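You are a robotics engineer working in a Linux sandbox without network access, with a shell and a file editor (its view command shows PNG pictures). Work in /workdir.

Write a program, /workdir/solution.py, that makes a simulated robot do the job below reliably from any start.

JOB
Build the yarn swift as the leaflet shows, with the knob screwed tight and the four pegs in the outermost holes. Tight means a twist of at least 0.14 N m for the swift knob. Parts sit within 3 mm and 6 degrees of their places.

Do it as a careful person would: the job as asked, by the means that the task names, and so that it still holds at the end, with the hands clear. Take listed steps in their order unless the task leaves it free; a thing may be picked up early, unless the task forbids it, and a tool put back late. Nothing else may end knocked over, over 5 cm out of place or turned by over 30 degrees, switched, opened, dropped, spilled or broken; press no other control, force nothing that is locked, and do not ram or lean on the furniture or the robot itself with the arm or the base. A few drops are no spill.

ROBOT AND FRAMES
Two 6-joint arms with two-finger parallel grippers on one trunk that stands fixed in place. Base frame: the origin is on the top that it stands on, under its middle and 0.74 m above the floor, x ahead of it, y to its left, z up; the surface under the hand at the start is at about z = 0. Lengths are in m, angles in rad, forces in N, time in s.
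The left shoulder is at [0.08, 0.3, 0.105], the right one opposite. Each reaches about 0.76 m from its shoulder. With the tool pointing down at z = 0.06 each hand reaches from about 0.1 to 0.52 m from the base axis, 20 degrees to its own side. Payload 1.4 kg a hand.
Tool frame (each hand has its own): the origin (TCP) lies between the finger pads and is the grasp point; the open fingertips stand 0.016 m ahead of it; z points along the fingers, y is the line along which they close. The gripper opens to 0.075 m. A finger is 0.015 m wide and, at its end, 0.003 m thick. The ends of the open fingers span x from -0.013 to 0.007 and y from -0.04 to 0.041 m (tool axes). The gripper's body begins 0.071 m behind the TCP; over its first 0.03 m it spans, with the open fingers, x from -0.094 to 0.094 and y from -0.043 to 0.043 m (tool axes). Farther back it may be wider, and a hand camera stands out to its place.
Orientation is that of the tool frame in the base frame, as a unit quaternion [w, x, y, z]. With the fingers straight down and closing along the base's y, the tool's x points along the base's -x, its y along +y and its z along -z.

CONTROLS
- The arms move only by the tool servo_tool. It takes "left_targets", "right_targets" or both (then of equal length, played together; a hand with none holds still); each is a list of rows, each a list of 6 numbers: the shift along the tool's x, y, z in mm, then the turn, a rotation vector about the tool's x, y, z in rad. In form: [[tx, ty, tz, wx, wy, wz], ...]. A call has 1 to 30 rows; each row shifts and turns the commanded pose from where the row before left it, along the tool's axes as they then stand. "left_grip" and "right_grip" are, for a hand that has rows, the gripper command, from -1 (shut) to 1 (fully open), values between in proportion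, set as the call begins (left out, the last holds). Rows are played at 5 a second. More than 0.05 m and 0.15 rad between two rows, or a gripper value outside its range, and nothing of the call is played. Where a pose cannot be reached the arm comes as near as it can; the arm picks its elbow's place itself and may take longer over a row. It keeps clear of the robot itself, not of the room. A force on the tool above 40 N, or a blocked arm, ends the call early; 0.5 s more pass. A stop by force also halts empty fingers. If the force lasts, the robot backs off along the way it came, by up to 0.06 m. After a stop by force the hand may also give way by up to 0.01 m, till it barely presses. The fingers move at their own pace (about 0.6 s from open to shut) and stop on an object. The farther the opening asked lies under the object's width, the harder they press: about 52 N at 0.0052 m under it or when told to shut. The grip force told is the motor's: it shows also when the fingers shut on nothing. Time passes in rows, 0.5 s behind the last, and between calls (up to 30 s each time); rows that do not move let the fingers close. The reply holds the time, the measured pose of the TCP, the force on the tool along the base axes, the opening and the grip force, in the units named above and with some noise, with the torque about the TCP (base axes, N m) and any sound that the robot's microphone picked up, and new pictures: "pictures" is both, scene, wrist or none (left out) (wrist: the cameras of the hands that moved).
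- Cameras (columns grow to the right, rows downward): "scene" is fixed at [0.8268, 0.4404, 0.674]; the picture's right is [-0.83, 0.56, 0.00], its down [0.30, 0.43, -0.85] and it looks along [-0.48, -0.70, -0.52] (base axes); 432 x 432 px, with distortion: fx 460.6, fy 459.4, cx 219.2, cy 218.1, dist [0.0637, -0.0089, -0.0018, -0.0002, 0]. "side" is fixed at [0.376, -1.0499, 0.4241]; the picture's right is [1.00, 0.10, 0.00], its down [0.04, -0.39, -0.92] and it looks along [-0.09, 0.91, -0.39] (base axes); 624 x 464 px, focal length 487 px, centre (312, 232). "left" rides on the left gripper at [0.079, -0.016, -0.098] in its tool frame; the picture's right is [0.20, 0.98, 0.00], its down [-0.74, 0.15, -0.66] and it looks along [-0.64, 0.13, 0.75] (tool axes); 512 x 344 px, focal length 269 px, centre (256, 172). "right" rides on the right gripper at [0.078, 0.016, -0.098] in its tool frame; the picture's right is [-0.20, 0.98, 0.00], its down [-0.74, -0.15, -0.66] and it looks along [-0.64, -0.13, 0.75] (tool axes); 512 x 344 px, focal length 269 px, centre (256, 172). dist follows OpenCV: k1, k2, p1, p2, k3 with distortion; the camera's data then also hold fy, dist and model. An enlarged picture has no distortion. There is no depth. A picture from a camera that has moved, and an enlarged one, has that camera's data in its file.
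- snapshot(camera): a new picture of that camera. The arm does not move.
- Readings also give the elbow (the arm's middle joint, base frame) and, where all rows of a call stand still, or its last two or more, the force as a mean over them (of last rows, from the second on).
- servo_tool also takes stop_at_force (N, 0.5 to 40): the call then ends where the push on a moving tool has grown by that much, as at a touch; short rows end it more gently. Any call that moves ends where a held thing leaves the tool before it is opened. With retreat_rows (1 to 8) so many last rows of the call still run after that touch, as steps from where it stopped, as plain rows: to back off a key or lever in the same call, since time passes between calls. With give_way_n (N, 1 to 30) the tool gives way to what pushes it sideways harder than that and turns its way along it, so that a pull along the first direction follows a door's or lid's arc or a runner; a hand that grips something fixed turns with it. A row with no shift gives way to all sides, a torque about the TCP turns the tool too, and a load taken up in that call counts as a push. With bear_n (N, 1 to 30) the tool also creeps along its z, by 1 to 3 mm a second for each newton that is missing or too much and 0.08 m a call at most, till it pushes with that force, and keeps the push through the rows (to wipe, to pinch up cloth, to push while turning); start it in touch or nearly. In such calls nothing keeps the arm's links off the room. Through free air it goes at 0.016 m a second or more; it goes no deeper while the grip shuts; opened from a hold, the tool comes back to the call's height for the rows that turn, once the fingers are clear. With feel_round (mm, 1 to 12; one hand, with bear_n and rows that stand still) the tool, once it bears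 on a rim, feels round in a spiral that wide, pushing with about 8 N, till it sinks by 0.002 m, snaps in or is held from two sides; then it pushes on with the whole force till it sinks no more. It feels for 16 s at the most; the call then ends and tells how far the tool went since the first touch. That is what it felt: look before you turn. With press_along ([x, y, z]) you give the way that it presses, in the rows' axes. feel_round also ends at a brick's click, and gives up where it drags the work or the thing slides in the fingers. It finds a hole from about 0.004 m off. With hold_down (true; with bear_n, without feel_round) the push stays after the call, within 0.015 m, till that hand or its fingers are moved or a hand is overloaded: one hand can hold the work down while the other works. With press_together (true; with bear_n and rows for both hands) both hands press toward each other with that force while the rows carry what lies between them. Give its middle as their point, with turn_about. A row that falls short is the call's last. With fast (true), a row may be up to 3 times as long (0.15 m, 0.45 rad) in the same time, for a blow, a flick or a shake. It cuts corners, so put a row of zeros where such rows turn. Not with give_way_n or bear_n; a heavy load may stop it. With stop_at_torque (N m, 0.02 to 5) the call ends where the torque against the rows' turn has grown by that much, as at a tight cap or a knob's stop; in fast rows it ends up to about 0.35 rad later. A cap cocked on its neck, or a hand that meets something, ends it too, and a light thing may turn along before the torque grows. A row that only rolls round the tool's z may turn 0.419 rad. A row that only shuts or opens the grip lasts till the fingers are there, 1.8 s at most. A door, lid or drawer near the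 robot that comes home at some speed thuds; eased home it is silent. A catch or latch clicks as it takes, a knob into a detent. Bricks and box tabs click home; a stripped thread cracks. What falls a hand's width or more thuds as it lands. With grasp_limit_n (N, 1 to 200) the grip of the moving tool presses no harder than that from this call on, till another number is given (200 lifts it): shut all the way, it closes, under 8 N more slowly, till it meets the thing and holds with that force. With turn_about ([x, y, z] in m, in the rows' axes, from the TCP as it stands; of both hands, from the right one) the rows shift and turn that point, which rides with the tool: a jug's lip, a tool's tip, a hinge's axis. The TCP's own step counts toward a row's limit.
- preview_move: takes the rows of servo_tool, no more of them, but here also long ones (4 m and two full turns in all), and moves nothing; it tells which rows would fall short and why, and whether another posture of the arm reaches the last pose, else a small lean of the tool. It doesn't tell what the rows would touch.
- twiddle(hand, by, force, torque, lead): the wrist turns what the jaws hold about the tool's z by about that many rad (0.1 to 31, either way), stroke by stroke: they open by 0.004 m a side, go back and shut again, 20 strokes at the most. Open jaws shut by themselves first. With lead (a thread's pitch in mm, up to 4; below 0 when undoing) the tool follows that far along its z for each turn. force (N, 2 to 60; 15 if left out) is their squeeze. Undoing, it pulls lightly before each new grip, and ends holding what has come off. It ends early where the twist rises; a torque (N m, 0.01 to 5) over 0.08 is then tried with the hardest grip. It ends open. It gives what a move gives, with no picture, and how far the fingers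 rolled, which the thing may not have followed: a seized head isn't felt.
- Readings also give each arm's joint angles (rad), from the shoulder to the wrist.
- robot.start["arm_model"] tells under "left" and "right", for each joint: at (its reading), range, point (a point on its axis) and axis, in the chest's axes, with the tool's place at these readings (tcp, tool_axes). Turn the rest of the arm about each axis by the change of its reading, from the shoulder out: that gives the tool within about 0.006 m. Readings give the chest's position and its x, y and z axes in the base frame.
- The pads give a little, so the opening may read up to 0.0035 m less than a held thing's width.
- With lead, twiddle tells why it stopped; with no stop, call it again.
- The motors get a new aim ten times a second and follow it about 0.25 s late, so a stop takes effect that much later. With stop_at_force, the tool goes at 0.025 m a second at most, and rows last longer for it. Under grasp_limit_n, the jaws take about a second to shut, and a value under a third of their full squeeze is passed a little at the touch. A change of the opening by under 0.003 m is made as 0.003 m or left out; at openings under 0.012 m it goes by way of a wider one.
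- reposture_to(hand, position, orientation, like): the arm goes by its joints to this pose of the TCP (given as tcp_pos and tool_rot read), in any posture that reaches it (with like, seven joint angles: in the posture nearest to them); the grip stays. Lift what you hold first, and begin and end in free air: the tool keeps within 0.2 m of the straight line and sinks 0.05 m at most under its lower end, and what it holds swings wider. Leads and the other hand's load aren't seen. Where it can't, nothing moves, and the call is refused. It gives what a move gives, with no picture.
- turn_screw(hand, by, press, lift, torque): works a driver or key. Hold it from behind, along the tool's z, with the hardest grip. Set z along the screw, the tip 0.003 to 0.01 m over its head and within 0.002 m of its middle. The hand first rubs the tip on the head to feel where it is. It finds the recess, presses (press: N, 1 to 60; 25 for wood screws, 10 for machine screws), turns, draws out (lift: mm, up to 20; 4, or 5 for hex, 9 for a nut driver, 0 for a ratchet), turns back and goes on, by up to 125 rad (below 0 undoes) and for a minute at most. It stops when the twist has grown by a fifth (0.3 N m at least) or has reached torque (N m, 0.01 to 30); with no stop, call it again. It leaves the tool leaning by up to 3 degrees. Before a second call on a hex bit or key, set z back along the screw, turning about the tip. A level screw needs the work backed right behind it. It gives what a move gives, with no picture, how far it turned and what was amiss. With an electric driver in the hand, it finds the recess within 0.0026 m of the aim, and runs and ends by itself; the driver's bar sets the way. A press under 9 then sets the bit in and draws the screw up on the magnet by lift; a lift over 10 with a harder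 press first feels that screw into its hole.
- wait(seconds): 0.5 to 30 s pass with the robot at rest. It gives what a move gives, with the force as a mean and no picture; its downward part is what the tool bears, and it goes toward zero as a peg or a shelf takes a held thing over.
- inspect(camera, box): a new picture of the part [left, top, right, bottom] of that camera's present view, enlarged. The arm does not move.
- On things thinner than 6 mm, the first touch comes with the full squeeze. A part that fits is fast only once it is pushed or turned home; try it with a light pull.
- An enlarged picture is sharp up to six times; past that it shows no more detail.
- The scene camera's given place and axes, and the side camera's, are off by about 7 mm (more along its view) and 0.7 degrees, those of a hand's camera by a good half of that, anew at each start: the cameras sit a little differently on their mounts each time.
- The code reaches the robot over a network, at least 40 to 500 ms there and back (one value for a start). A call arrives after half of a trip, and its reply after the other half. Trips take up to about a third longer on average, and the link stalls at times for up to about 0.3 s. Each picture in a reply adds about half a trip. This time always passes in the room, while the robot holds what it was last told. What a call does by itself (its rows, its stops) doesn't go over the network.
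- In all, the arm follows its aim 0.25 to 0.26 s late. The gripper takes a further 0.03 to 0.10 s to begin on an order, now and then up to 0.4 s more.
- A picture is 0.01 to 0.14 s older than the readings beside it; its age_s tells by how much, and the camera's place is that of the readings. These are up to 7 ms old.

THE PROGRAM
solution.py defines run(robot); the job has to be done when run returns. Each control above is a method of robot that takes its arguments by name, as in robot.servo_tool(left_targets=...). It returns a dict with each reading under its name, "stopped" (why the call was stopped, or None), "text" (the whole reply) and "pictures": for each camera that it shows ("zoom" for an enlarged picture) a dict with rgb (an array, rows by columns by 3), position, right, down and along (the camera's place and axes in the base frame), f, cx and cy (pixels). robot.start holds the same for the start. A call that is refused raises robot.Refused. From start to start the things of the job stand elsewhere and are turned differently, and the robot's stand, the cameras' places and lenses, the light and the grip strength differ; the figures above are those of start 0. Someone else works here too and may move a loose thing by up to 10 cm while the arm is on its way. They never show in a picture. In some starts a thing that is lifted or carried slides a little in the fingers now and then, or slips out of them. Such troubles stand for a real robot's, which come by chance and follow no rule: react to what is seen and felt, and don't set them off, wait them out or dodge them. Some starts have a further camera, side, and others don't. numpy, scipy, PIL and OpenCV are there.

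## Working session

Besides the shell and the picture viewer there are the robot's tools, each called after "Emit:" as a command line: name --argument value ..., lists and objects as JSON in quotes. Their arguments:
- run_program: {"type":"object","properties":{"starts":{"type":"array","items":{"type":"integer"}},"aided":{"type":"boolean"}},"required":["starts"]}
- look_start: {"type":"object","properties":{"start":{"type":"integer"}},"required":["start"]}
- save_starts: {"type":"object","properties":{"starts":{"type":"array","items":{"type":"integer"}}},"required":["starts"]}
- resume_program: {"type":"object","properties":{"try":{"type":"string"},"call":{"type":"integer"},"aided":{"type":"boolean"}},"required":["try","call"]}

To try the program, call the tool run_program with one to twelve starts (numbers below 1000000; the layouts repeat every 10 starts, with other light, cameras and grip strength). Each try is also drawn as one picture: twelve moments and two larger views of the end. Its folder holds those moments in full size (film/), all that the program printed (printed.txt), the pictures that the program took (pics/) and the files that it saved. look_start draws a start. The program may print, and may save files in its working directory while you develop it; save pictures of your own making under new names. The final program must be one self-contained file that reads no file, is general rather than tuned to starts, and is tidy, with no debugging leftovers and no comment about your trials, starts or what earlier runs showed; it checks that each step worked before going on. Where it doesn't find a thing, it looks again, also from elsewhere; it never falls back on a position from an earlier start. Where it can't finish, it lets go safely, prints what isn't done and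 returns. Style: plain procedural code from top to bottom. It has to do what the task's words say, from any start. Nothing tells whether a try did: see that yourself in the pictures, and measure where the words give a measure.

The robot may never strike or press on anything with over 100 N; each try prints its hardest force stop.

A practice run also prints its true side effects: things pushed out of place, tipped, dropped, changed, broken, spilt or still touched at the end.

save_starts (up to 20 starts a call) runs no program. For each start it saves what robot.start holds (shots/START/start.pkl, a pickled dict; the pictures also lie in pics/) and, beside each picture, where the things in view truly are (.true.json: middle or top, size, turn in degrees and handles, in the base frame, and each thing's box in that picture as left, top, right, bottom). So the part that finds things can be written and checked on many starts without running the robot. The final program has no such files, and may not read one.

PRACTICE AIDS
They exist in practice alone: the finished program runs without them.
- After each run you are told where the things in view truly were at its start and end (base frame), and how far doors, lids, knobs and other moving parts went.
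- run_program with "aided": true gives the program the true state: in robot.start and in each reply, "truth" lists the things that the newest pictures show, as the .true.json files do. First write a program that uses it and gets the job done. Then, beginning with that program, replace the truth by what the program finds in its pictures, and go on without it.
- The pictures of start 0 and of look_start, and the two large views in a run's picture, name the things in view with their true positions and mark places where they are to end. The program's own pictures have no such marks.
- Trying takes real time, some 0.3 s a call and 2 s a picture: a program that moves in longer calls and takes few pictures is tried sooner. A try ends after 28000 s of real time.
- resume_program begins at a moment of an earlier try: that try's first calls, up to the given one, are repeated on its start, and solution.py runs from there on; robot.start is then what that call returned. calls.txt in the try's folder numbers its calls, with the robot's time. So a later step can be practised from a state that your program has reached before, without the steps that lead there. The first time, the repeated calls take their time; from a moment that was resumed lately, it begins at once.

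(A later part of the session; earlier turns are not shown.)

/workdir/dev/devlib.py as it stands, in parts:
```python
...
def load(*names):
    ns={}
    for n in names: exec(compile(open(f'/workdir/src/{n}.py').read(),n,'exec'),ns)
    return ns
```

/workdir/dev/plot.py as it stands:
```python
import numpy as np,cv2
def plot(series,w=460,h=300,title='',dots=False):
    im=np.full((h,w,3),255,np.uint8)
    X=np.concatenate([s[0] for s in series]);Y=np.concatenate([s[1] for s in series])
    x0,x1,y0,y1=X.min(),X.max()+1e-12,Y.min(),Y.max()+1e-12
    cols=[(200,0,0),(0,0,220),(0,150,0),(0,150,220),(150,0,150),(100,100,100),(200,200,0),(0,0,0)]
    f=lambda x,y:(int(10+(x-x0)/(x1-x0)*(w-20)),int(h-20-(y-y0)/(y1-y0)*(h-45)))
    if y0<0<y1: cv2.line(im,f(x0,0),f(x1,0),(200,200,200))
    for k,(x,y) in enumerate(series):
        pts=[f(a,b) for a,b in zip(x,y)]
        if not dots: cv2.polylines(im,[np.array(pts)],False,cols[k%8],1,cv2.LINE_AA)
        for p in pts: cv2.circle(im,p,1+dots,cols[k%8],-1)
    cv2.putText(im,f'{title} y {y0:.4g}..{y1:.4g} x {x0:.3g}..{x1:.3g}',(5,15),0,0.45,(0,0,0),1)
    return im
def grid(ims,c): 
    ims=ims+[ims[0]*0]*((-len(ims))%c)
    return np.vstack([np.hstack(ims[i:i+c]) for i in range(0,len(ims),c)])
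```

```bash
cd /workdir && cat src/c_edges.py dev/devlib.py dev/cal.py
```

```text
# ---------------------------------------------------------------- fitting shapes to the edges in a picture
# A "body" is a shape with a pose in the camera's frame.

def project(picture, points):
    return points[..., :2] / np.maximum(points[..., 2:], 1e-3) * picture['f'] + [picture['cx'], picture['cy']] - 0.5


def rays_of(picture, pixels):
    pixels = np.asarray(pixels, float)
    return np.concatenate([(pixels + 0.5 - [picture['cx'], picture['cy']]) / picture['f'], np.ones(pixels.shape[:-1] + (1,))], -1)


def cast(bodies, rays):
    """What each ray meets first: its depth, the body's number, the stuff and the normal."""
    depth, owner = np.full(len(rays), np.inf), np.full(len(rays), -1)
    stuff, normal = np.full(len(rays), TABLE), np.zeros((len(rays), 3))
    ways = unit(rays)
    for number, (form, frame) in enumerate(bodies):
        for body in form['solids']:
            middle = place(frame, body['middle'])
            near = np.flatnonzero(np.maximum(ways @ middle, 0) ** 2 >= middle @ middle - body['radius'] ** 2)
            if not len(near):
                continue
            normals = body['normals'] @ frame[:3, :3].T
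            slope = rays[near] @ normals.T
            reach = (body['offsets'] + normals @ frame[:3, 3]) / np.where(np.abs(slope) < 1e-12, 1e-12, slope)
            entering = np.where(slope < 0, reach, -np.inf)
            face, enter = entering.argmax(1), entering.max(1)
            hit = (enter < np.where(slope >= 0, reach, np.inf).min(1)) & (enter > 0) & (enter < depth[near])
            index = near[hit]
            depth[index], owner[index], stuff[index], normal[index] = enter[hit], number, body['stuff'], normals[face[hit]]
    return depth, owner, stuff, normal


def edges_in_view(picture, bodies, up):
    """The edge points that the picture should show, each with the change of look across it."""
    height, width = picture['rgb'].shape[:2]
    found = []
    for number, (form, frame) in enumerate(bodies):
        point = place(frame, form['point'])
        left, right = form['left'] @ frame[:3, :3].T, form['right'] @ frame[:3, :3].T
        faces_left, faces_right = np.sum(left * point, 1) < 0, np.sum(right * point, 1) < 0
        crease = faces_left & faces_right & (np.sum(left * right, 1) < 0.5)
        pixel = project(picture, point)
        keep = np.where(form['rim'], np.sum(left * unit(point), 1) < -0.3, (faces_left != faces_right) | crease)
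        keep &= (point[:, 2] > 0.02) & (point[:, 2] < 0.6) & (np.abs(pixel - [width / 2, height / 2]) < [width / 2 - 5, height / 2 - 5]).all(1)
        index = np.flatnonzero(keep)
        along = project(picture, point[index] + form['tangent'][index] @ frame[:3, :3].T) - pixel[index]
        across = unit(along)[:, ::-1] * [1, -1]
        inward = project(picture, point[index] + right[index] * MM) - pixel[index]
        across[form['rim'][index] & (np.sum(across * inward, 1) < 0)] *= -1
        found.append(dict(body=np.full(len(index), number), index=index, local=form['point'][index], point=point[index],
                          pixel=pixel[index], across=across, length=np.linalg.norm(along, axis=1), rim=form['rim'][index],
                          round=form['round'][index], left=left[index], right=right[index]))
    edges = {key: np.concatenate([entry[key] for entry in found]) for key in found[0]}
    depth = cast(bodies, edges['point'] / edges['point'][:, 2:])[0]
    edges = subset(edges, depth > edges['point'][:, 2] - 0.7 * MM)
    count = len(edges['body'])
    beside = np.vstack([edges['pixel'] - 2 * edges['across'], edges['pixel'] + 2 * edges['across']])
    depth, owner, stuff, normal = [value.reshape(2, count, *value.shape[1:]) for value in cast(bodies, rays_of(picture, beside))]
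    own = owner == edges['body']
    adjoining = own & (edges['round'] | (np.maximum(np.sum(normal * edges['left'], 2), np.sum(normal * edges['right'], 2)) > 0.9))
    behind = ~adjoining & (depth > edges['point'][:, 2] - 3 * MM)
    same_face = (stuff[0] == stuff[1]) & (np.sum(normal[0] * normal[1], 1) > 0.5)
    look = LOOKS[stuff]
    look[..., 2] -= np.where(owner < 0, 0, 0.45 * (1 - np.clip(normal @ up, 0, 1)) * (stuff != FINGER))
    edges['contrast'] = np.where(edges['rim'][:, None], [0, 0, -0.9], look[1] - look[0])
    edges['stuff'] = stuff.T
    plain = adjoining.any(0) & (adjoining | behind).all(0) & ~same_face
    plain &= (stuff != STEEL).all(0) & ((stuff != TABLE).all(0) | (stuff == RED).any(0) | (stuff == FINGER).any(0))
    return subset(edges, np.where(edges['rim'], own.all(0) & same_face, plain) & (edges['length'] > 0.2))


def subset(table, choice):
    return {key: value[choice] for key, value in table.items()}


def look_of(rgb):
    logs = np.log(rgb + 6.0)
    return np.stack([logs[..., 0] - logs[..., 1], logs[..., 1] - logs[..., 2], np.log(rgb.mean(-1) + 6.0)], -1)


def sample(image, pixels):
    pixels = pixels.astype(np.float32)
    return cv2.remap(image, pixels[..., 0], pixels[..., 1], cv2.INTER_LINEAR, borderMode=cv2.BORDER_REPLICATE)


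def edge_scores(picture, edges, reach):
    """How well the picture shows each edge at half-pixel steps across it, from 0 to 1, and the colours there."""
    offsets = np.arange(-2 * reach - 8, 2 * reach + 9) / 2
    pixels = edges['pixel'][:, None] + offsets[:, None] * edges['across'][:, None]
    sideways = edges['across'][:, None, ::-1] * [0.8, -0.8] * ~edges['rim'][:, None, None]
    image = picture['rgb'].astype(np.float32)
    colours = sum(sample(image, pixels + k * sideways) for k in (-1, 0, 1)) / 3
    look = look_of(colours) * [1, 1, 0.45]
    wanted = edges['contrast'] * [1, 1, 0.45]
    size = np.maximum(np.linalg.norm(wanted, axis=1), 0.12)
    step = look[:, 11:-5] - look[:, 5:-11]
    along = np.einsum('ijk,ik->ij', step, unit(wanted))
    aside = np.sqrt(np.maximum(np.sum(step ** 2, 2) - along ** 2, 0))
    return (along - 0.4 * aside) / size[:, None], colours


def match_edges(picture, edges, reach):
    """For each edge up to three places across it where the picture shows such an edge, with their scores."""
    score, colours = edge_scores(picture, edges, reach)
    peak = np.zeros_like(score)
    inner = score[:, 1:-1]
    peak[:, 1:-1] = np.where((inner > score[:, :-2]) & (inner >= score[:, 2:]) & (inner > 0.2), inner, 0)
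    best = np.argsort(-peak, 1)[:, :3]
    rows = np.arange(len(score))[:, None]
    window = colours[rows[..., None], best[..., None] + 8 + np.arange(-5, 6)]
    change = unit(window[:, :, -2:].mean(2) - window[:, :, :2].mean(2))
    slope = np.maximum(np.einsum('ijkc,ijc->ijk', np.diff(window, axis=2), change), 0) ** 2
    shift = slope @ (np.arange(10) - 4.5) / np.maximum(slope.sum(2), 1e-6)
    return (best + shift) / 2 - reach, np.minimum(peak[rows, best], 1)


def best_shift(picture, edges, reach):
    """The shift in the picture at which the most edges are met."""
    score = np.clip(edge_scores(picture, edges, reach)[0], 0, 1).astype(np.float32)
    score = cv2.blur(cv2.dilate(score, np.ones((1, 7))), (5, 1))
    grid = np.mgrid[-reach:reach + 1:2, -reach:reach + 1:2].reshape(2, -1).T
    grid = grid[np.linalg.norm(grid, axis=1) <= reach]
    column = np.rint((edges['across'] @ grid.T + reach) * 2).astype(int)
    weight = np.minimum(edges['length'], 6) * np.where(edges['rim'], 2, 1)
    total = weight @ np.take_along_axis(score, column, 1)
    return grid[np.argmax(total * (1 - 0.1 * np.sum(grid ** 2, 1) / reach ** 2))]


import sys,pickle,glob,json
sys.path.insert(0,'/workdir/dev')
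import numpy as np
np.set_printoptions(precision=2,suppress=True,linewidth=200)
def load(*names):
    ns={}
    for n in names: exec(compile(open(f'/workdir/src/{n}.py').read(),n,'exec'),ns)
    return ns
from devlib import *
globals().update(NS:=load('a_base','b_shapes','c_edges'))
from plot import grid
def campose(p): return pose(Rotation.from_matrix(np.array([p['right'],p['down'],p['along']]).T).as_matrix(),p['position'])
def toolpose(r):
    q=r['right_tool_rot'];return pose(Rotation.from_quat([q[1],q[2],q[3],q[0]]).as_matrix(),r['right_tcp_pos'])
def world(y):
    W=[('board',flat(0.288,y,0,np.pi/2)),('rack',flat(0.3055,y+0.275,0.008,0)),('foot',flat(0.233,y,0.008,np.pi/2)),('cross foot',flat(0.258,y-0.24,0.008,0)),('spacer',flat(0.178,y-0.165,0.008)),
       ('lower arm',flat(0.363,y+0.015,0.008,np.pi/2)),('upper arm',flat(0.426,y+0.015,0.008,np.pi/2)),('knob',flat(0.208,y+0.175,0.008))]
    return W+[('peg',flat(0.223+0.055*i,y+0.275,0.01)) for i in range(4)]
def fingers(X,w): # X: camera in tool
    return [('finger -',inverse(X)@flat(0,-w/2,0)),('finger +',inverse(X)@flat(0,w/2,0))]
def draw(p,e,off=None,sc=1,ok=None):
    im=cv2.resize(p['rgb'][:,:,::-1],None,fx=sc,fy=sc,interpolation=cv2.INTER_CUBIC)
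    for i,px in enumerate(e['pixel']):
        c=(0,200,0) if ok is None or ok[i] else (255,0,0)
        cv2.circle(im,tuple(int(v) for v in ((px+0.5)*sc-0.5)*8),8,c,-1,cv2.LINE_AA,3)
    return im
def jac(p,pt,n):
    g=np.c_[n,-(n*pt[:,:2]).sum(1)/pt[:,2]]*p['f']/pt[:,2:]
    return g
def fitcam(p,T,W,F,reaches=(30,12,6,3),prior=(0.02,0.08)):
    T0=T
    for k,reach in enumerate(reaches):
        B=[(SHAPES[n],inverse(T)@P) for n,P in W]+[(SHAPES[n],P) for n,P in F]
        e=edges_in_view(p,B,T[2,:3]);e=subset(e,(e['body']<len(W))&(e['stuff']!=FINGER).all(1))
        if len(e['body'])<10: return T,e,None,None
        if reach>=30:
            s=best_shift(p,e,reach+10);T=nudge(T,np.r_[0,0,0,s[1]/p['f'],-s[0]/p['f'],0]);continue
        off,sc=match_edges(p,e,reach);pw=place(T,e['point'])
        for scale in np.geomspace(reach/1.5,reach/6,5):
            pt=place(inverse(T),pw);d=((project(p,pt)-e['pixel'])*e['across']).sum(1)
            r=off-d[:,None];w=sc/(1+(r/scale)**2)**2;j=w.argmax(1);ii=np.arange(len(j));r=r[ii,j];w=w[ii,j]*np.minimum(e['length'],6)/6
            g=jac(p,pt,e['across']);Jm=np.c_[-g,np.cross(g,pt)]
            L=np.diag(1/np.repeat(prior,3)**2)
            T=nudge(T,np.linalg.solve(Jm.T@(Jm*w[:,None])/scale**2+L,Jm.T@(w*r)/scale**2+L@step_between(T,T0)))
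    e['target']=e['pixel']+off[ii,j][:,None]*e['across'];e['pixel']=project(p,pt);e['w']=w
    return T,e,r,(np.abs(r)<1)&(sc[ii,j]>0)
if __name__=='__main__':
  for d in sys.argv[1:]:
    st,log,_=pickle.load(open(d+'/log.pkl','rb'))
    y=[t for t in st['truth'] if t['name']=='swift foot'][0]['centre'][1];W=world(y)
    ims=[];corr=np.eye(4)
    for r in [st]+log:
        if 'right' not in r['pictures']: continue
        p=r['pictures']['right'];C=campose(p);X=inverse(toolpose(r))@C
        T,e,res,ok=fitcam(p,C,W,fingers(X,r['right_width']))
        print(np.array(r['right_joint angles'])[[0,1,3,4,5,6]],'dp',((T@inverse(X))[:3,3]-toolpose(r)[:3,3])*1000,'dr',turn_vector(T[:3,:3]@C[:3,:3].T)/DEG,len(ok),'%.2f %.2f'%(ok.mean(),res[ok].std()))
        ims.append(draw(p,e,ok=ok))
    cv2.imwrite('/workdir/pics/a.png',grid(ims[:20],4))
```

```bash
cd /workdir && cat dev/xlib.py dev/calf.py solution.py mm.py; cat dev/plot.py
```

```text
import numpy as np,pickle
from scipy.spatial.transform import Rotation as Rot
J=[0,1,3,4,5,6]
def rv(w): return Rot.from_rotvec(w).as_matrix()
def lg(R): return Rot.from_matrix(R).as_rotvec()
def P(R,p):
    T=np.eye(4);T[:3,:3]=R;T[:3,3]=p;return T
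def pose(r):
    q=r['right_tool_rot'];return P(Rot.from_quat([q[1],q[2],q[3],q[0]]).as_matrix(),r['right_tcp_pos'])
class K:
    def __init__(s,st):
        m=st['arm_model']['right'];c=np.array([0,0,0.105])
        s.a=np.array(m['axis'])[J];s.a/=np.linalg.norm(s.a,axis=1)[:,None];s.p=np.array(m['point'])[J]+c;s.at=np.array(m['at'])[J];s.rg=np.array(m['range'])[J]
        s.E=P(Rot.from_matrix(np.array(m['tool_axes']).T).as_matrix(),np.array(m['tcp'])+c)
    def fk(s,q):
        T=np.eye(4);A=[];Q=[]
        for i in range(6):
            A.append(T[:3,:3]@s.a[i]);Q.append(T[:3,:3]@s.p[i]+T[:3,3])
            R=rv(s.a[i]*(q[i]-s.at[i]));T=T@P(R,s.p[i]-R@s.p[i])
        T=T@s.E;A=np.array(A)
        return T,np.vstack([np.cross(A,T[:3,3]-np.array(Q)).T,A.T])
    def ik(s,T,q):
        q=np.array(q,float)
        for _ in range(40):
            F,Jm=s.fk(q);e=np.r_[T[:3,3]-F[:3,3],lg(T[:3,:3]@F[:3,:3].T)]
            if np.abs(e).max()<1e-7:break
            d=np.linalg.solve(Jm,e);q+=d*min(1,0.4/np.abs(d).max())
        return q
def down(psi,pitch=0): return Rot.from_euler('ZY',[psi,pitch],degrees=True).as_matrix()@np.diag([-1.,1,-1])
def row(A,B):
    D=np.linalg.inv(A)@B;return [float(v) for v in np.r_[D[:3,3]*1000,lg(D[:3,:3])]]
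from cal import *
import scipy.sparse as sp
D=[] # (start id, picture, width, X)
for s in range(20):
    st=pickle.load(open(f'shots/{s}/start.pkl','rb'));p=st['pictures']['right'];D.append((s,p,st['right_width'],inverse(toolpose(st))@campose(p)))
for f in glob.glob('runs/006*/log.pkl'):
    s=int(f.split('start')[1].split('/')[0]);st,log,_=pickle.load(open(f,'rb'));X=D[s][3]
    for r in log[-9:-1]:
        if 'right_width' in r: w=r['right_width']
        for p in r['pictures'].values(): D.append((s,p,w,X))
keys=['t0a','t0b','t0t','z1','t1a','t1b','t1t','z2','t2a','t2b','t2t'];g=dict(G);off=np.zeros((20,6))
def ed(p,F,S):
    e=edges_in_view(p,[(S[n],P) for n,P in F],-F[0][1][:3,2]);e=subset(e,(e['local'][:,2]>-0.05)&(e['stuff']!=FINGER).any(1))
    e['contrast']=np.sign(e['contrast'][:,2:])*np.array([0.1,0.2,1.0]);return e
for it,reach in enumerate([25,12,8,6,4,3,3,3,3]):
    S=make_shapes(g);Sd=[make_shapes({**g,k:g[k]+1e-4}) for k in keys]
    n=len(keys)+120;H=np.zeros((n,n));b=np.zeros(n);rs=[]
    for s,p,w,X in D:
        Xs=inverse(nudge(np.eye(4),off[s]))@X;F=fingers(Xs,w);e=ed(p,F,S)
        if reach>20:
            if w>0.07 and p['f']<300 and not off[s].any():
                sh=best_shift(p,subset(e,e['local'][:,2]>-0.015),25);off[s,:3]=X[:3,:3]@np.r_[sh/p['f']*0.135,0]
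            continue
        o,sc=match_edges(p,e,reach);scale=reach/4
        ww=sc/(1+(o/scale)**2)**2;j=ww.argmax(1);ii=np.arange(len(j));r=o[ii,j];ww=ww[ii,j]/scale**2;rs.append(r[ww>0])
        gg=jac(p,e['point'],e['across'])@Xs[:3,:3].T;pt=place(Xs,e['point']);Jm=np.zeros((len(r),n))
        Jm[:,len(keys)+6*s:len(keys)+6*s+6]=np.c_[gg,np.cross(pt,gg)]
        for k in range(len(keys)):
            for bi,(nm,_) in enumerate(F):
                m=e['body']==bi;Jm[m,k]=((Sd[k][nm]['point']-S[nm]['point'])[e['index'][m]]*gg[m]).sum(1)/1e-4
        H+=Jm.T@(Jm*ww[:,None]);b+=Jm.T@(ww*r)
    if reach>20: continue
    pr=np.r_[np.full(len(keys),1/3.**2),np.tile(1/np.repeat([0.003,0.004],3)**2,20)*4]
    d=np.linalg.solve(H+np.diag(pr),b-pr*np.r_[np.zeros(len(keys)),off.ravel()])
    for k,v in zip(keys,d): g[k]+=v
    off+=d[len(keys):].reshape(20,6);rs=np.concatenate(rs)
    print({k:round(float(g[k]),2) for k in keys},np.median(abs(rs)))
print((off*np.repeat([1000,1/DEG],3)).T, off.mean(0)*1000, off.std(0)*1000)
ims=[]
for s,p,w,X in D[:3]+D[20:29]:
    ims.append(draw(p,ed(p,fingers(inverse(nudge(np.eye(4),off[s]))@X,w),S)))
cv2.imwrite('pics/a.png',grid(ims,4));pickle.dump(off,open('dev/off.pkl','wb'))
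print(np.array([d[3][:3,3]*1000 for d in D[:20]]).T)
import numpy as np,pickle
from scipy.spatial.transform import Rotation as Rot
J=[0,1,3,4,5,6]
def rv(w): return Rot.from_rotvec(w).as_matrix()
def lg(R): return Rot.from_matrix(R).as_rotvec()
def P(R,p):
    T=np.eye(4);T[:3,:3]=R;T[:3,3]=p;return T
def pose(r):
    q=r['right_tool_rot'];return P(Rot.from_quat([q[1],q[2],q[3],q[0]]).as_matrix(),r['right_tcp_pos'])
class K:
    def __init__(s,st):
        m=st['arm_model']['right'];c=np.array([0,0,0.105])
        s.a=np.array(m['axis'])[J];s.a/=np.linalg.norm(s.a,axis=1)[:,None];s.p=np.array(m['point'])[J]+c;s.at=np.array(m['at'])[J];s.rg=np.array(m['range'])[J]
        s.E=P(Rot.from_matrix(np.array(m['tool_axes']).T).as_matrix(),np.array(m['tcp'])+c)
    def fk(s,q):
        T=np.eye(4);A=[];Q=[]
        for i in range(6):
            A.append(T[:3,:3]@s.a[i]);Q.append(T[:3,:3]@s.p[i]+T[:3,3])
            R=rv(s.a[i]*(q[i]-s.at[i]));T=T@P(R,s.p[i]-R@s.p[i])
        T=T@s.E;A=np.array(A)
        return T,np.vstack([np.cross(A,T[:3,3]-np.array(Q)).T,A.T])
    def ik(s,T,q):
        q=np.array(q,float)
        for _ in range(40):
            F,Jm=s.fk(q);e=np.r_[T[:3,3]-F[:3,3],lg(T[:3,:3]@F[:3,:3].T)]
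            if np.abs(e).max()<1e-7:break
            d=np.linalg.solve(Jm,e);q+=d*min(1,0.4/np.abs(d).max())
        return q
def down(psi,pitch=0): return Rot.from_euler('ZY',[psi,pitch],degrees=True).as_matrix()@np.diag([-1.,1,-1])
def row(A,B):
    D=np.linalg.inv(A)@B;return [float(v) for v in np.r_[D[:3,3]*1000,lg(D[:3,:3])]]
def run(robot):
    k=K(robot.start);log=[];fr=[]
    cmd=[pose(robot.start)];qc=[k.at.copy()]
    def go(p,R,grip=None,pic='wrist'):
        A=cmd[0];B=P(R,p);q=k.ik(B,qc[0])
        if (q<k.rg[:,0]+0.02).any() or (q>k.rg[:,1]-0.02).any(): print('skip',p,q.round(2));return
        w=lg(A[:3,:3].T@R);d=B[:3,3]-A[:3,3]
        n=int(max(np.linalg.norm(d)/0.03,np.linalg.norm(w)/0.14)+1)
        Ts=[P(A[:3,:3]@rv(w*i/n),A[:3,3]+d*i/n) for i in range(n+1)]
        rows=[row(a,b) for a,b in zip(Ts,Ts[1:])]+[[0]*6]*2
        kw={} if grip is None else {'right_grip':grip}
        for i in range(0,len(rows),30):
            r=robot.servo_tool(right_targets=rows[i:i+30],pictures=pic if i+30>=len(rows) else 'none',**kw)
        cmd[0]=B;qc[0]=q
        if np.linalg.norm(pose(r)[:3,3]-p)>0.02: print('off',p,pose(r)[:3,3],r['stopped'])
        log.append(r);return r
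    def zoom(box):
        r=robot.inspect(camera='right',box=box);log.append(r)
    def jstep(dq,tag):
        q=qc[0]+dq;B=k.fk(q)[0]
        r=robot.servo_tool(right_targets=[row(cmd[0],B)]);cmd[0]=B;qc[0]=q
        fr.append((tag,q,k.ik(pose(r),q),np.array(r['right_joint angles'])[J],r['right_ft_force'],r['right_torque']))
    T={t['name']:np.array(t['centre']) for t in robot.start['truth']}
    y=T['swift foot'][1]
    go([0.30,y,0.14],down(0))
    go([0.24,y,0.14],down(0))
    go([0.26,y+0.05,0.14],down(45))
    go([0.28,y+0.1,0.14],down(90))
    go([0.28,y-0.05,0.14],down(90))
    go([0.28,y+0.05,0.14],down(0))
    go([0.28,y+0.05,0.14],down(-90))
    go([0.26,y-0.12,0.14],down(-90))
    go([0.258,y-0.24,0.10],down(0))
    go([0.258,y-0.24,0.06],down(0));zoom([128,0,384,172])
    go([0.178,y-0.165,0.06],down(-45));zoom([170,0,340,114])
    go([0.178,y-0.165,0.11],down(-45))
    go([0.233,y,0.11],down(-45));zoom([170,0,340,114])
    go([0.22,y,0.10],down(0));zoom([170,30,340,144])
    go([0.208,y+0.175,0.10],down(45))
    go([0.208,y+0.175,0.055],down(45));zoom([170,30,340,144])
    go([0.208,y+0.175,0.10],down(45))
    go([0.363,y+0.015,0.10],down(90))
    go([0.363,y+0.015,0.06],down(90));zoom([170,30,340,144])
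    go([0.426,y+0.015,0.06],down(90))
    go([0.426,y+0.15,0.06],down(90));zoom([170,30,340,200])
    go([0.33,y+0.15,0.13],down(90,-10))
    go([0.26,y+0.235,0.13],down(50,-15));zoom([170,0,340,144])
    go([0.24,y-0.08,0.13],down(0,-15),pic='none')
    for g in (1,0.3,-0.3,-1):
        go([0.23,y-0.08,0.10],down(-20,0),grip=g);zoom([128,60,384,232])
    go([0.25,y,0.11],down(45),grip=1,pic='none')
    for sg,n in ((1,18),(-1,36),(1,36)):
        for i in range(n): jstep(np.ones(6)*sg*0.002*np.array([1,-1,1,1,1,1]),'tri')
    pickle.dump((robot.start,log,fr),open('log.pkl','wb'))
import sys,cv2,numpy as np
# usage: mm.py out cols scale files...
out,cols,sc=sys.argv[1],int(sys.argv[2]),float(sys.argv[3])
ims=[]
for f in sys.argv[4:]:
    im=cv2.imread(f)
    if sc!=1: im=cv2.resize(im,None,fx=sc,fy=sc,interpolation=cv2.INTER_CUBIC if sc>1 else cv2.INTER_AREA)
    cv2.putText(im,f.split('/')[-1][:-4],(4,16),0,0.5,(0,0,255),1)
    ims.append(im)
h=max(i.shape[0] for i in ims);w=max(i.shape[1] for i in ims)
rows=(len(ims)+cols-1)//cols
M=np.zeros((rows*h,cols*w,3),np.uint8)
for k,i in enumerate(ims):
    M[k//cols*h:k//cols*h+i.shape[0],k%cols*w:k%cols*w+i.shape[1]]=i
cv2.imwrite(out,M)
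import numpy as np,cv2
def plot(series,w=460,h=300,title='',dots=False):
    im=np.full((h,w,3),255,np.uint8)
    X=np.concatenate([s[0] for s in series]);Y=np.concatenate([s[1] for s in series])
    x0,x1,y0,y1=X.min(),X.max()+1e-12,Y.min(),Y.max()+1e-12
    cols=[(200,0,0),(0,0,220),(0,150,0),(0,150,220),(150,0,150),(100,100,100),(200,200,0),(0,0,0)]
    f=lambda x,y:(int(10+(x-x0)/(x1-x0)*(w-20)),int(h-20-(y-y0)/(y1-y0)*(h-45)))
    if y0<0<y1: cv2.line(im,f(x0,0),f(x1,0),(200,200,200))
    for k,(x,y) in enumerate(series):
        pts=[f(a,b) for a,b in zip(x,y)]
        if not dots: cv2.polylines(im,[np.array(pts)],False,cols[k%8],1,cv2.LINE_AA)
        for p in pts: cv2.circle(im,p,1+dots,cols[k%8],-1)
    cv2.putText(im,f'{title} y {y0:.4g}..{y1:.4g} x {x0:.3g}..{x1:.3g}',(5,15),0,0.45,(0,0,0),1)
    return im
def grid(ims,c): 
    ims=ims+[ims[0]*0]*((-len(ims))%c)
    return np.vstack([np.hstack(ims[i:i+c]) for i in range(0,len(ims),c)])
```

```bash
cd /workdir && python mm.py pics/m.png 2 1 start0/pics/000_scene.png start0/pics/000_right.png start0/pics/000_side.png start0/pics/000_left.png; ls runs/006_start0 runs/006_start0/pics | head -70; python dev/cal.py runs/006_start0 | head -3
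```

```text
runs/006_start0:
calls.txt
film
film.png
log.pkl
pics
printed.txt
solution.py

runs/006_start0/pics:
000_left.json
000_left.png
000_right.json
000_right.png
000_scene.json
000_scene.png
000_side.json
000_side.png
001_right.json
001_right.png
002_right.json
002_right.png
003_right.json
003_right.png
005_right.json
005_right.png
006_right.json
006_right.png
007_right.json
007_right.png
009_right.json
009_right.png
010_right.json
010_right.png
012_right.json
012_right.png
013_right.json
013_right.png
015_zoom.json
015_zoom.png
016_right.json
016_right.png
017_zoom.json
017_zoom.png
018_right.json
018_right.png
019_right.json
019_right.png
021_zoom.json
021_zoom.png
022_right.json
022_right.png
023_zoom.json
023_zoom.png
024_right.json
024_right.png
026_right.json
026_right.png
027_zoom.json
027_zoom.png
028_right.json
028_right.png
029_right.json
029_right.png
031_right.json
031_right.png
032_zoom.json
032_zoom.png
033_right.json
033_right.png
[0.01 0.45 1.28 1.43 1.56 0.02] dp [-5.22  2.08  3.16] dr [ 1.22  1.83 -1.7 ] 704 0.86 0.33
[-0.16  0.07  1.7   1.38  1.57 -0.16] dp [-6.44  4.66  1.59] dr [ 1.59  0.81 -1.72] 849 0.95 0.45
[-0.21 -0.15  1.91  1.38  1.57 -0.21] dp [-5.54  4.4   2.03] dr [ 1.78  0.96 -1.65] 1011 0.84 0.45
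```

View /workdir/pics/m.png

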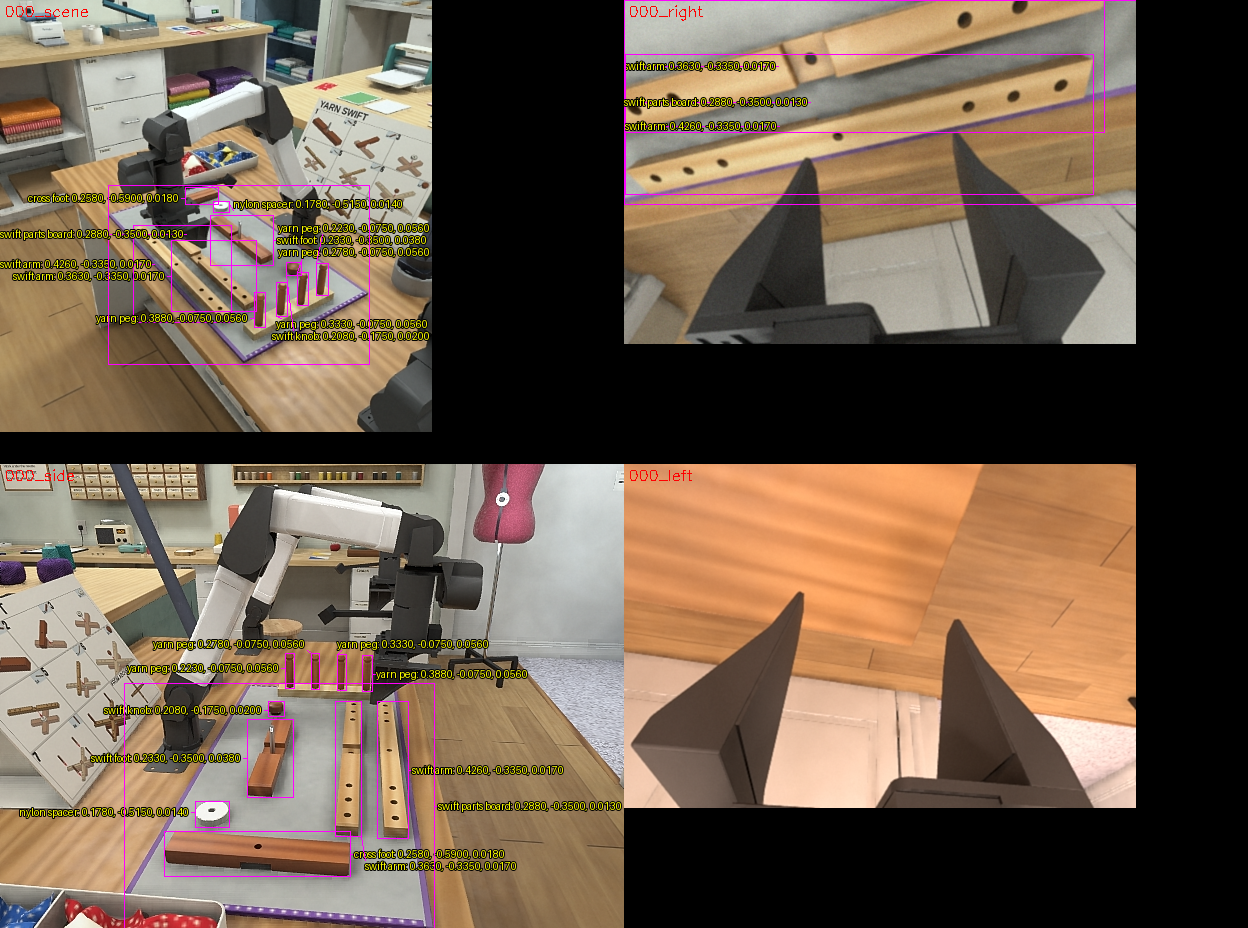

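View /workdir/pics/a.png

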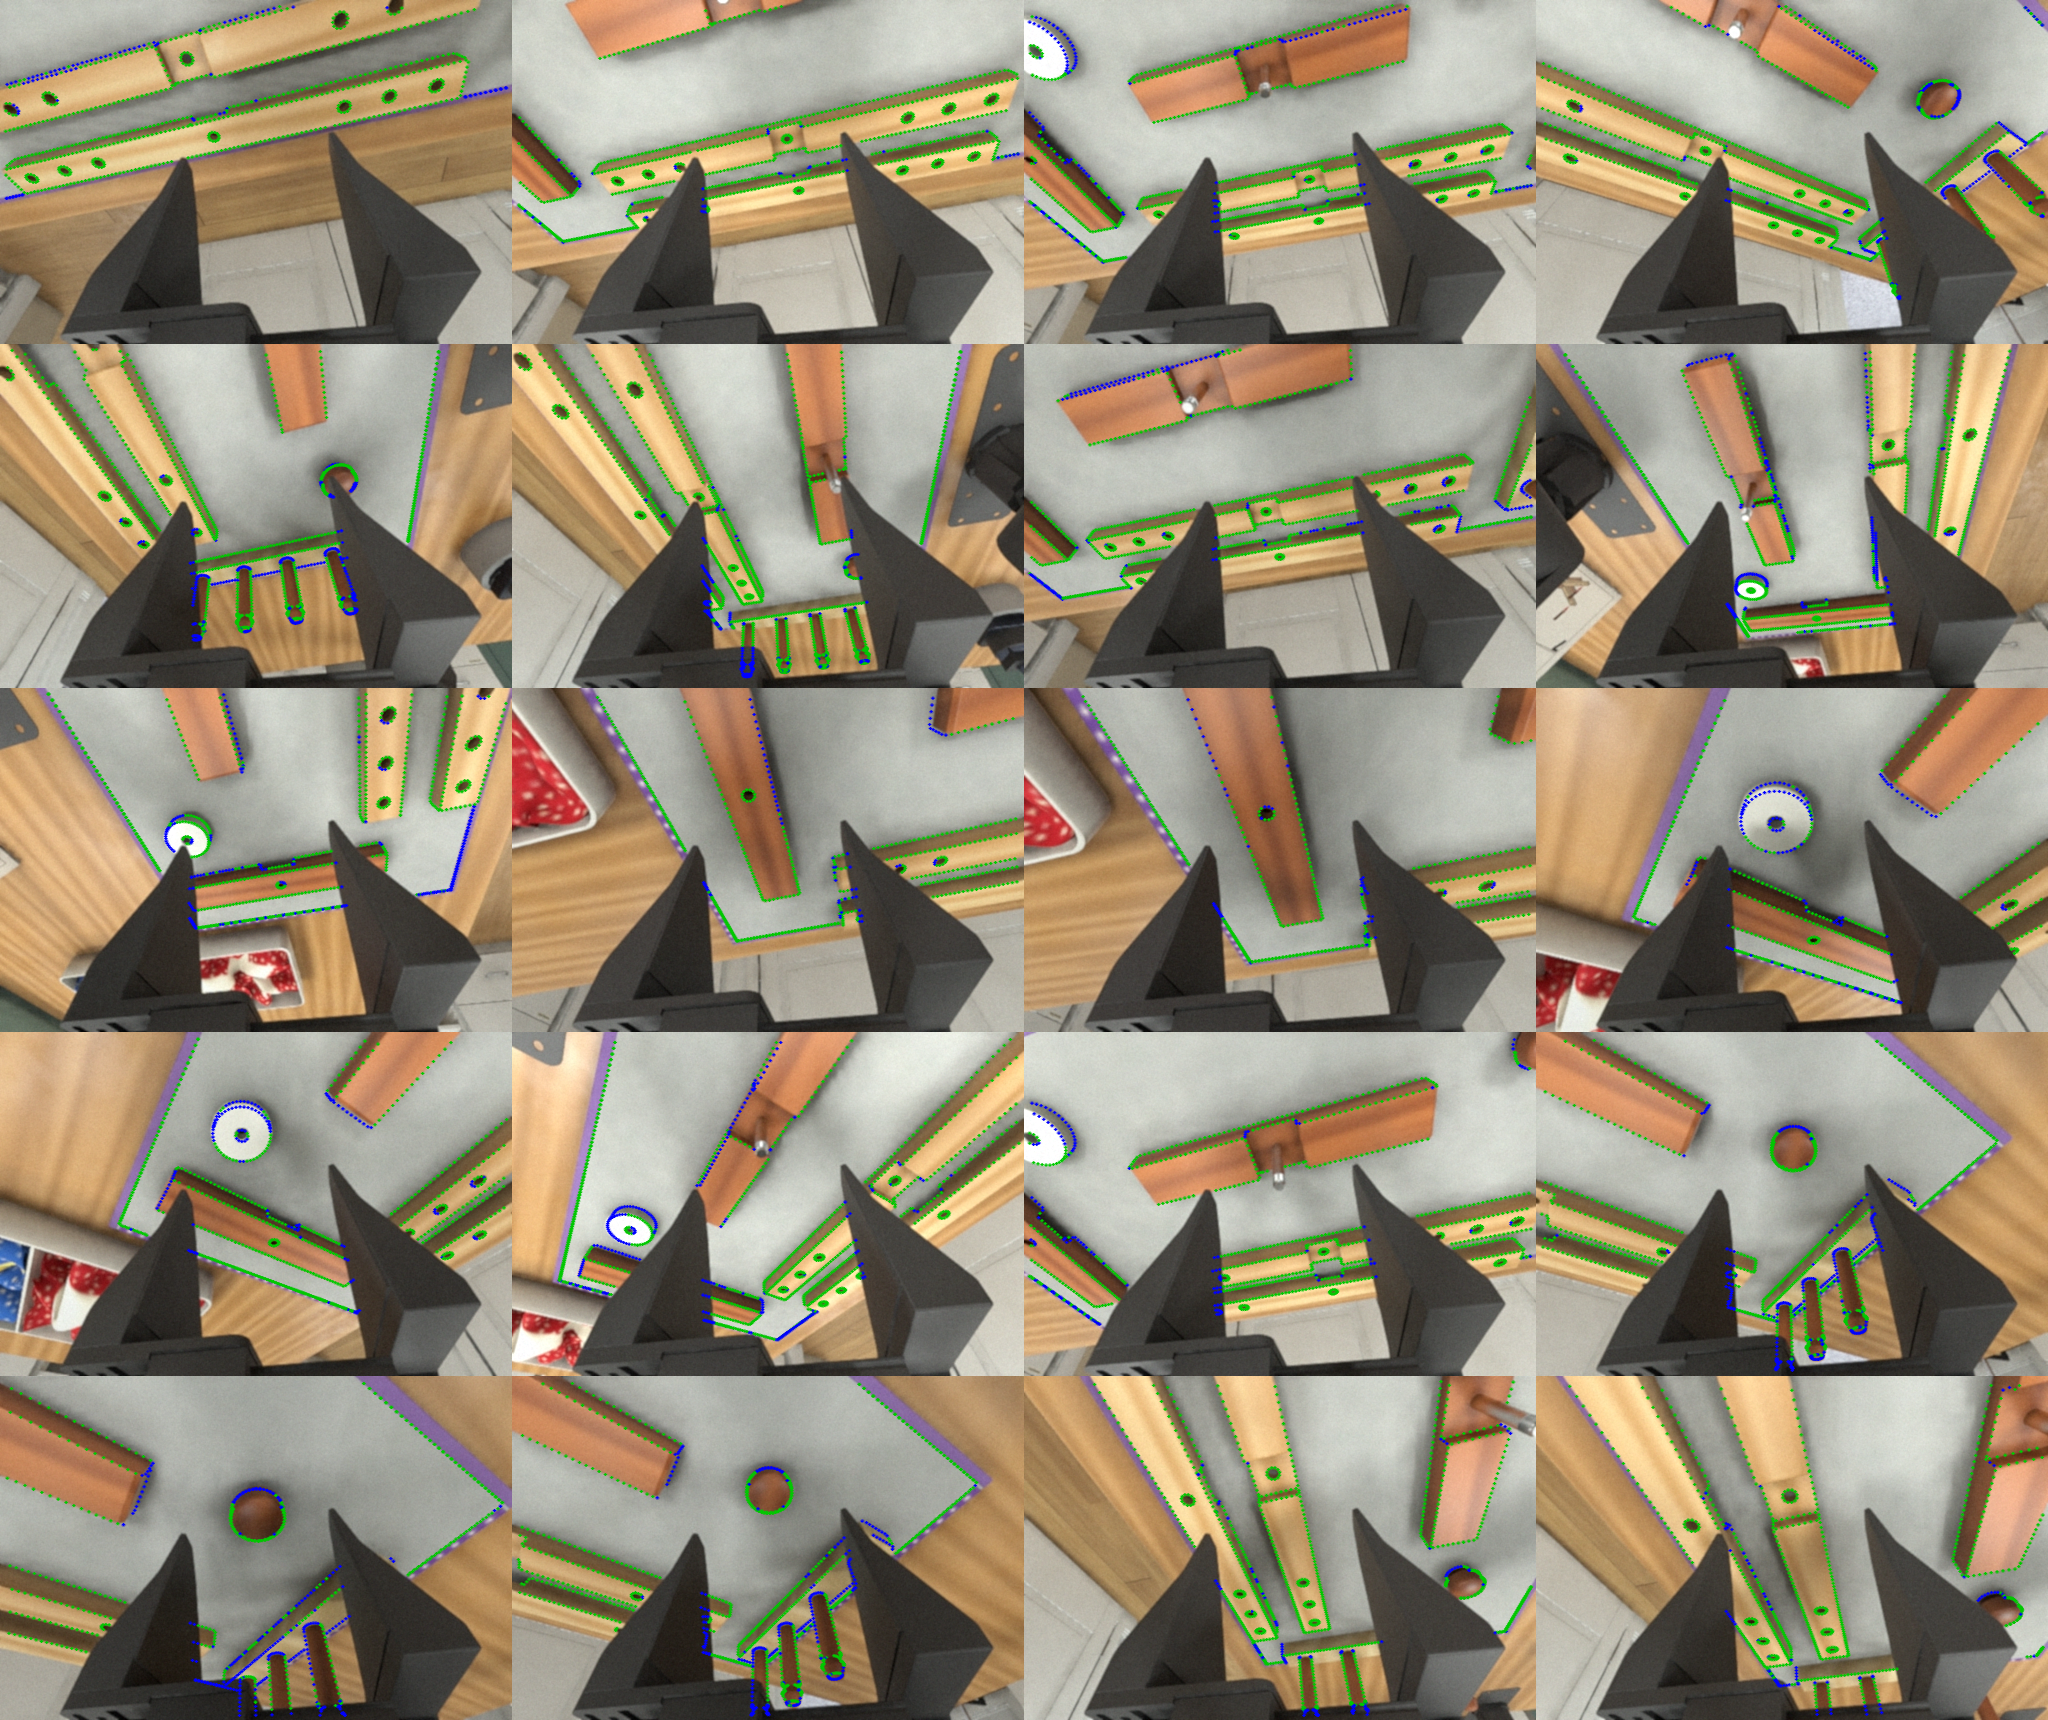

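```bash
cd /workdir && ls runs/006_start0/pics/*zoom.png; python mm.py pics/m.png 3 1.2 $(ls runs/006_start0/pics/*zoom.png | head -9); ls runs/002_start2/pics runs/003_start0/pics runs/004_start0/pics| grep png | tr '\n' ' '
```

```text
runs/006_start0/pics/015_zoom.png
runs/006_start0/pics/017_zoom.png
runs/006_start0/pics/021_zoom.png
runs/006_start0/pics/023_zoom.png
runs/006_start0/pics/027_zoom.png
runs/006_start0/pics/032_zoom.png
runs/006_start0/pics/036_zoom.png
runs/006_start0/pics/039_zoom.png
runs/006_start0/pics/043_zoom.png
runs/006_start0/pics/045_zoom.png
runs/006_start0/pics/048_zoom.png
runs/006_start0/pics/050_zoom.png
000_left.png 000_right.png 000_scene.png 000_side.png 000_left.png 000_right.png 000_scene.png 000_side.png 001_zoom.png 002_zoom.png 003_zoom.png 004_zoom.png 005_zoom.png 006_zoom.png 007_zoom.png 008_zoom.png 009_zoom.png 010_zoom.png 011_zoom.png 012_zoom.png 013_zoom.png 014_zoom.png 015_zoom.png 016_zoom.png 017_zoom.png 000_left.png 000_right.png 000_scene.png 000_side.png 
```

View /workdir/pics/m.png

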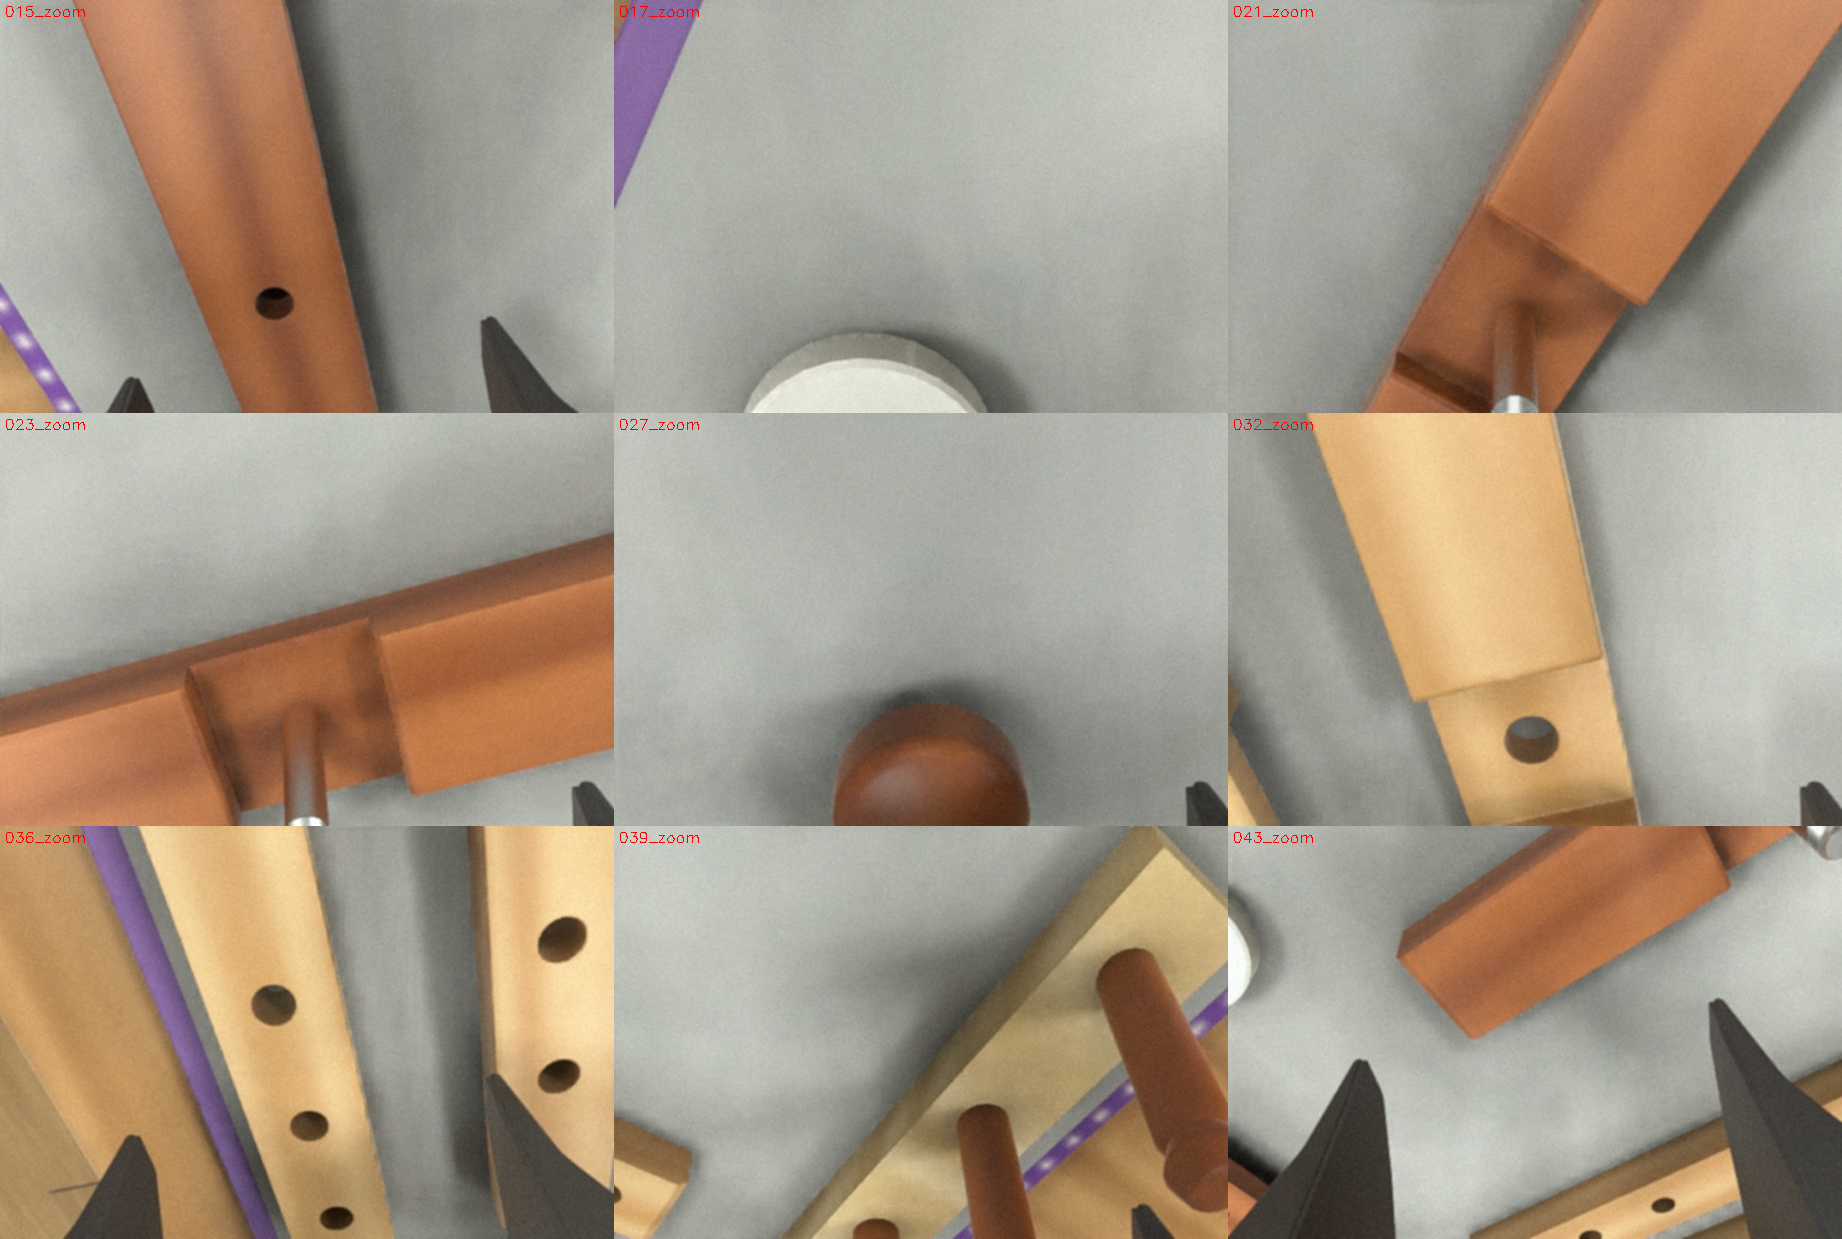

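```bash
cd /workdir && python mm.py pics/m.png 4 0.75 runs/003_start0/pics/0{05,06,07,08,09,10,11,12,13,14,15,16}_zoom.png; cat shots/0/pics/000_side.true.json | python -c "
import json,sys
d=json.load(sys.stdin)
for t in (d if isinstance(d,list) else d['things']): print(t)"
```

```text
{'name': 'swift foot', 'centre': [0.233, -0.35, 0.038], 'size': [0.22, 0.036, 0.06], 'yaw': 90.0, 'tilt': 0, 'foot_top_z': [0.008, 0.069], 'box': [247, 255, 293, 333]}
{'name': 'cross foot', 'centre': [0.258, -0.59, 0.018], 'size': [0.22, 0.036, 0.02], 'yaw': -180.0, 'tilt': 180, 'foot_top_z': [0.008, 0.028], 'box': [164, 367, 350, 412]}
{'name': 'nylon spacer', 'centre': [0.178, -0.515, 0.014], 'size': [0.044, 0.042, 0.012], 'yaw': -90.0, 'tilt': 0, 'foot_top_z': [0.008, 0.02], 'box': [195, 337, 229, 363]}
{'name': 'swift arm', 'centre': [0.363, -0.335, 0.017], 'size': [0.4, 0.03, 0.018], 'yaw': 90.0, 'tilt': 0, 'foot_top_z': [0.008, 0.026], 'box': [335, 237, 361, 372]}
{'name': 'swift arm', 'centre': [0.426, -0.335, 0.017], 'size': [0.4, 0.03, 0.018], 'yaw': 90.0, 'tilt': 180, 'foot_top_z': [0.008, 0.026], 'box': [377, 237, 408, 374]}
{'name': 'yarn peg', 'centre': [0.388, -0.075, 0.056], 'size': [0.017, 0.017, 0.092], 'yaw': -90.0, 'tilt': 0, 'foot_top_z': [0.01, 0.102], 'box': [362, 191, 372, 227]}
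{'name': 'yarn peg', 'centre': [0.333, -0.075, 0.056], 'size': [0.017, 0.017, 0.092], 'yaw': -90.0, 'tilt': 0, 'foot_top_z': [0.01, 0.102], 'box': [337, 190, 346, 226]}
{'name': 'yarn peg', 'centre': [0.278, -0.075, 0.056], 'size': [0.017, 0.017, 0.092], 'yaw': -90.0, 'tilt': 0, 'foot_top_z': [0.01, 0.102], 'box': [311, 189, 319, 225]}
{'name': 'yarn peg', 'centre': [0.223, -0.075, 0.056], 'size': [0.017, 0.017, 0.092], 'yaw': -90.0, 'tilt': 0, 'foot_top_z': [0.01, 0.102], 'box': [285, 189, 294, 224]}
{'name': 'swift knob', 'centre': [0.208, -0.175, 0.02], 'size': [0.032, 0.032, 0.023], 'yaw': -90.0, 'tilt': 0, 'foot_top_z': [0.008, 0.031], 'box': [268, 237, 284, 252]}
{'name': 'swift parts board', 'centre': [0.288, -0.35, 0.013], 'size': [0.64, 0.34, 0.026], 'yaw': 90.0, 'tilt': 0, 'foot_top_z': [0.0, 0.026], 'box': [124, 219, 434, 464]}
```

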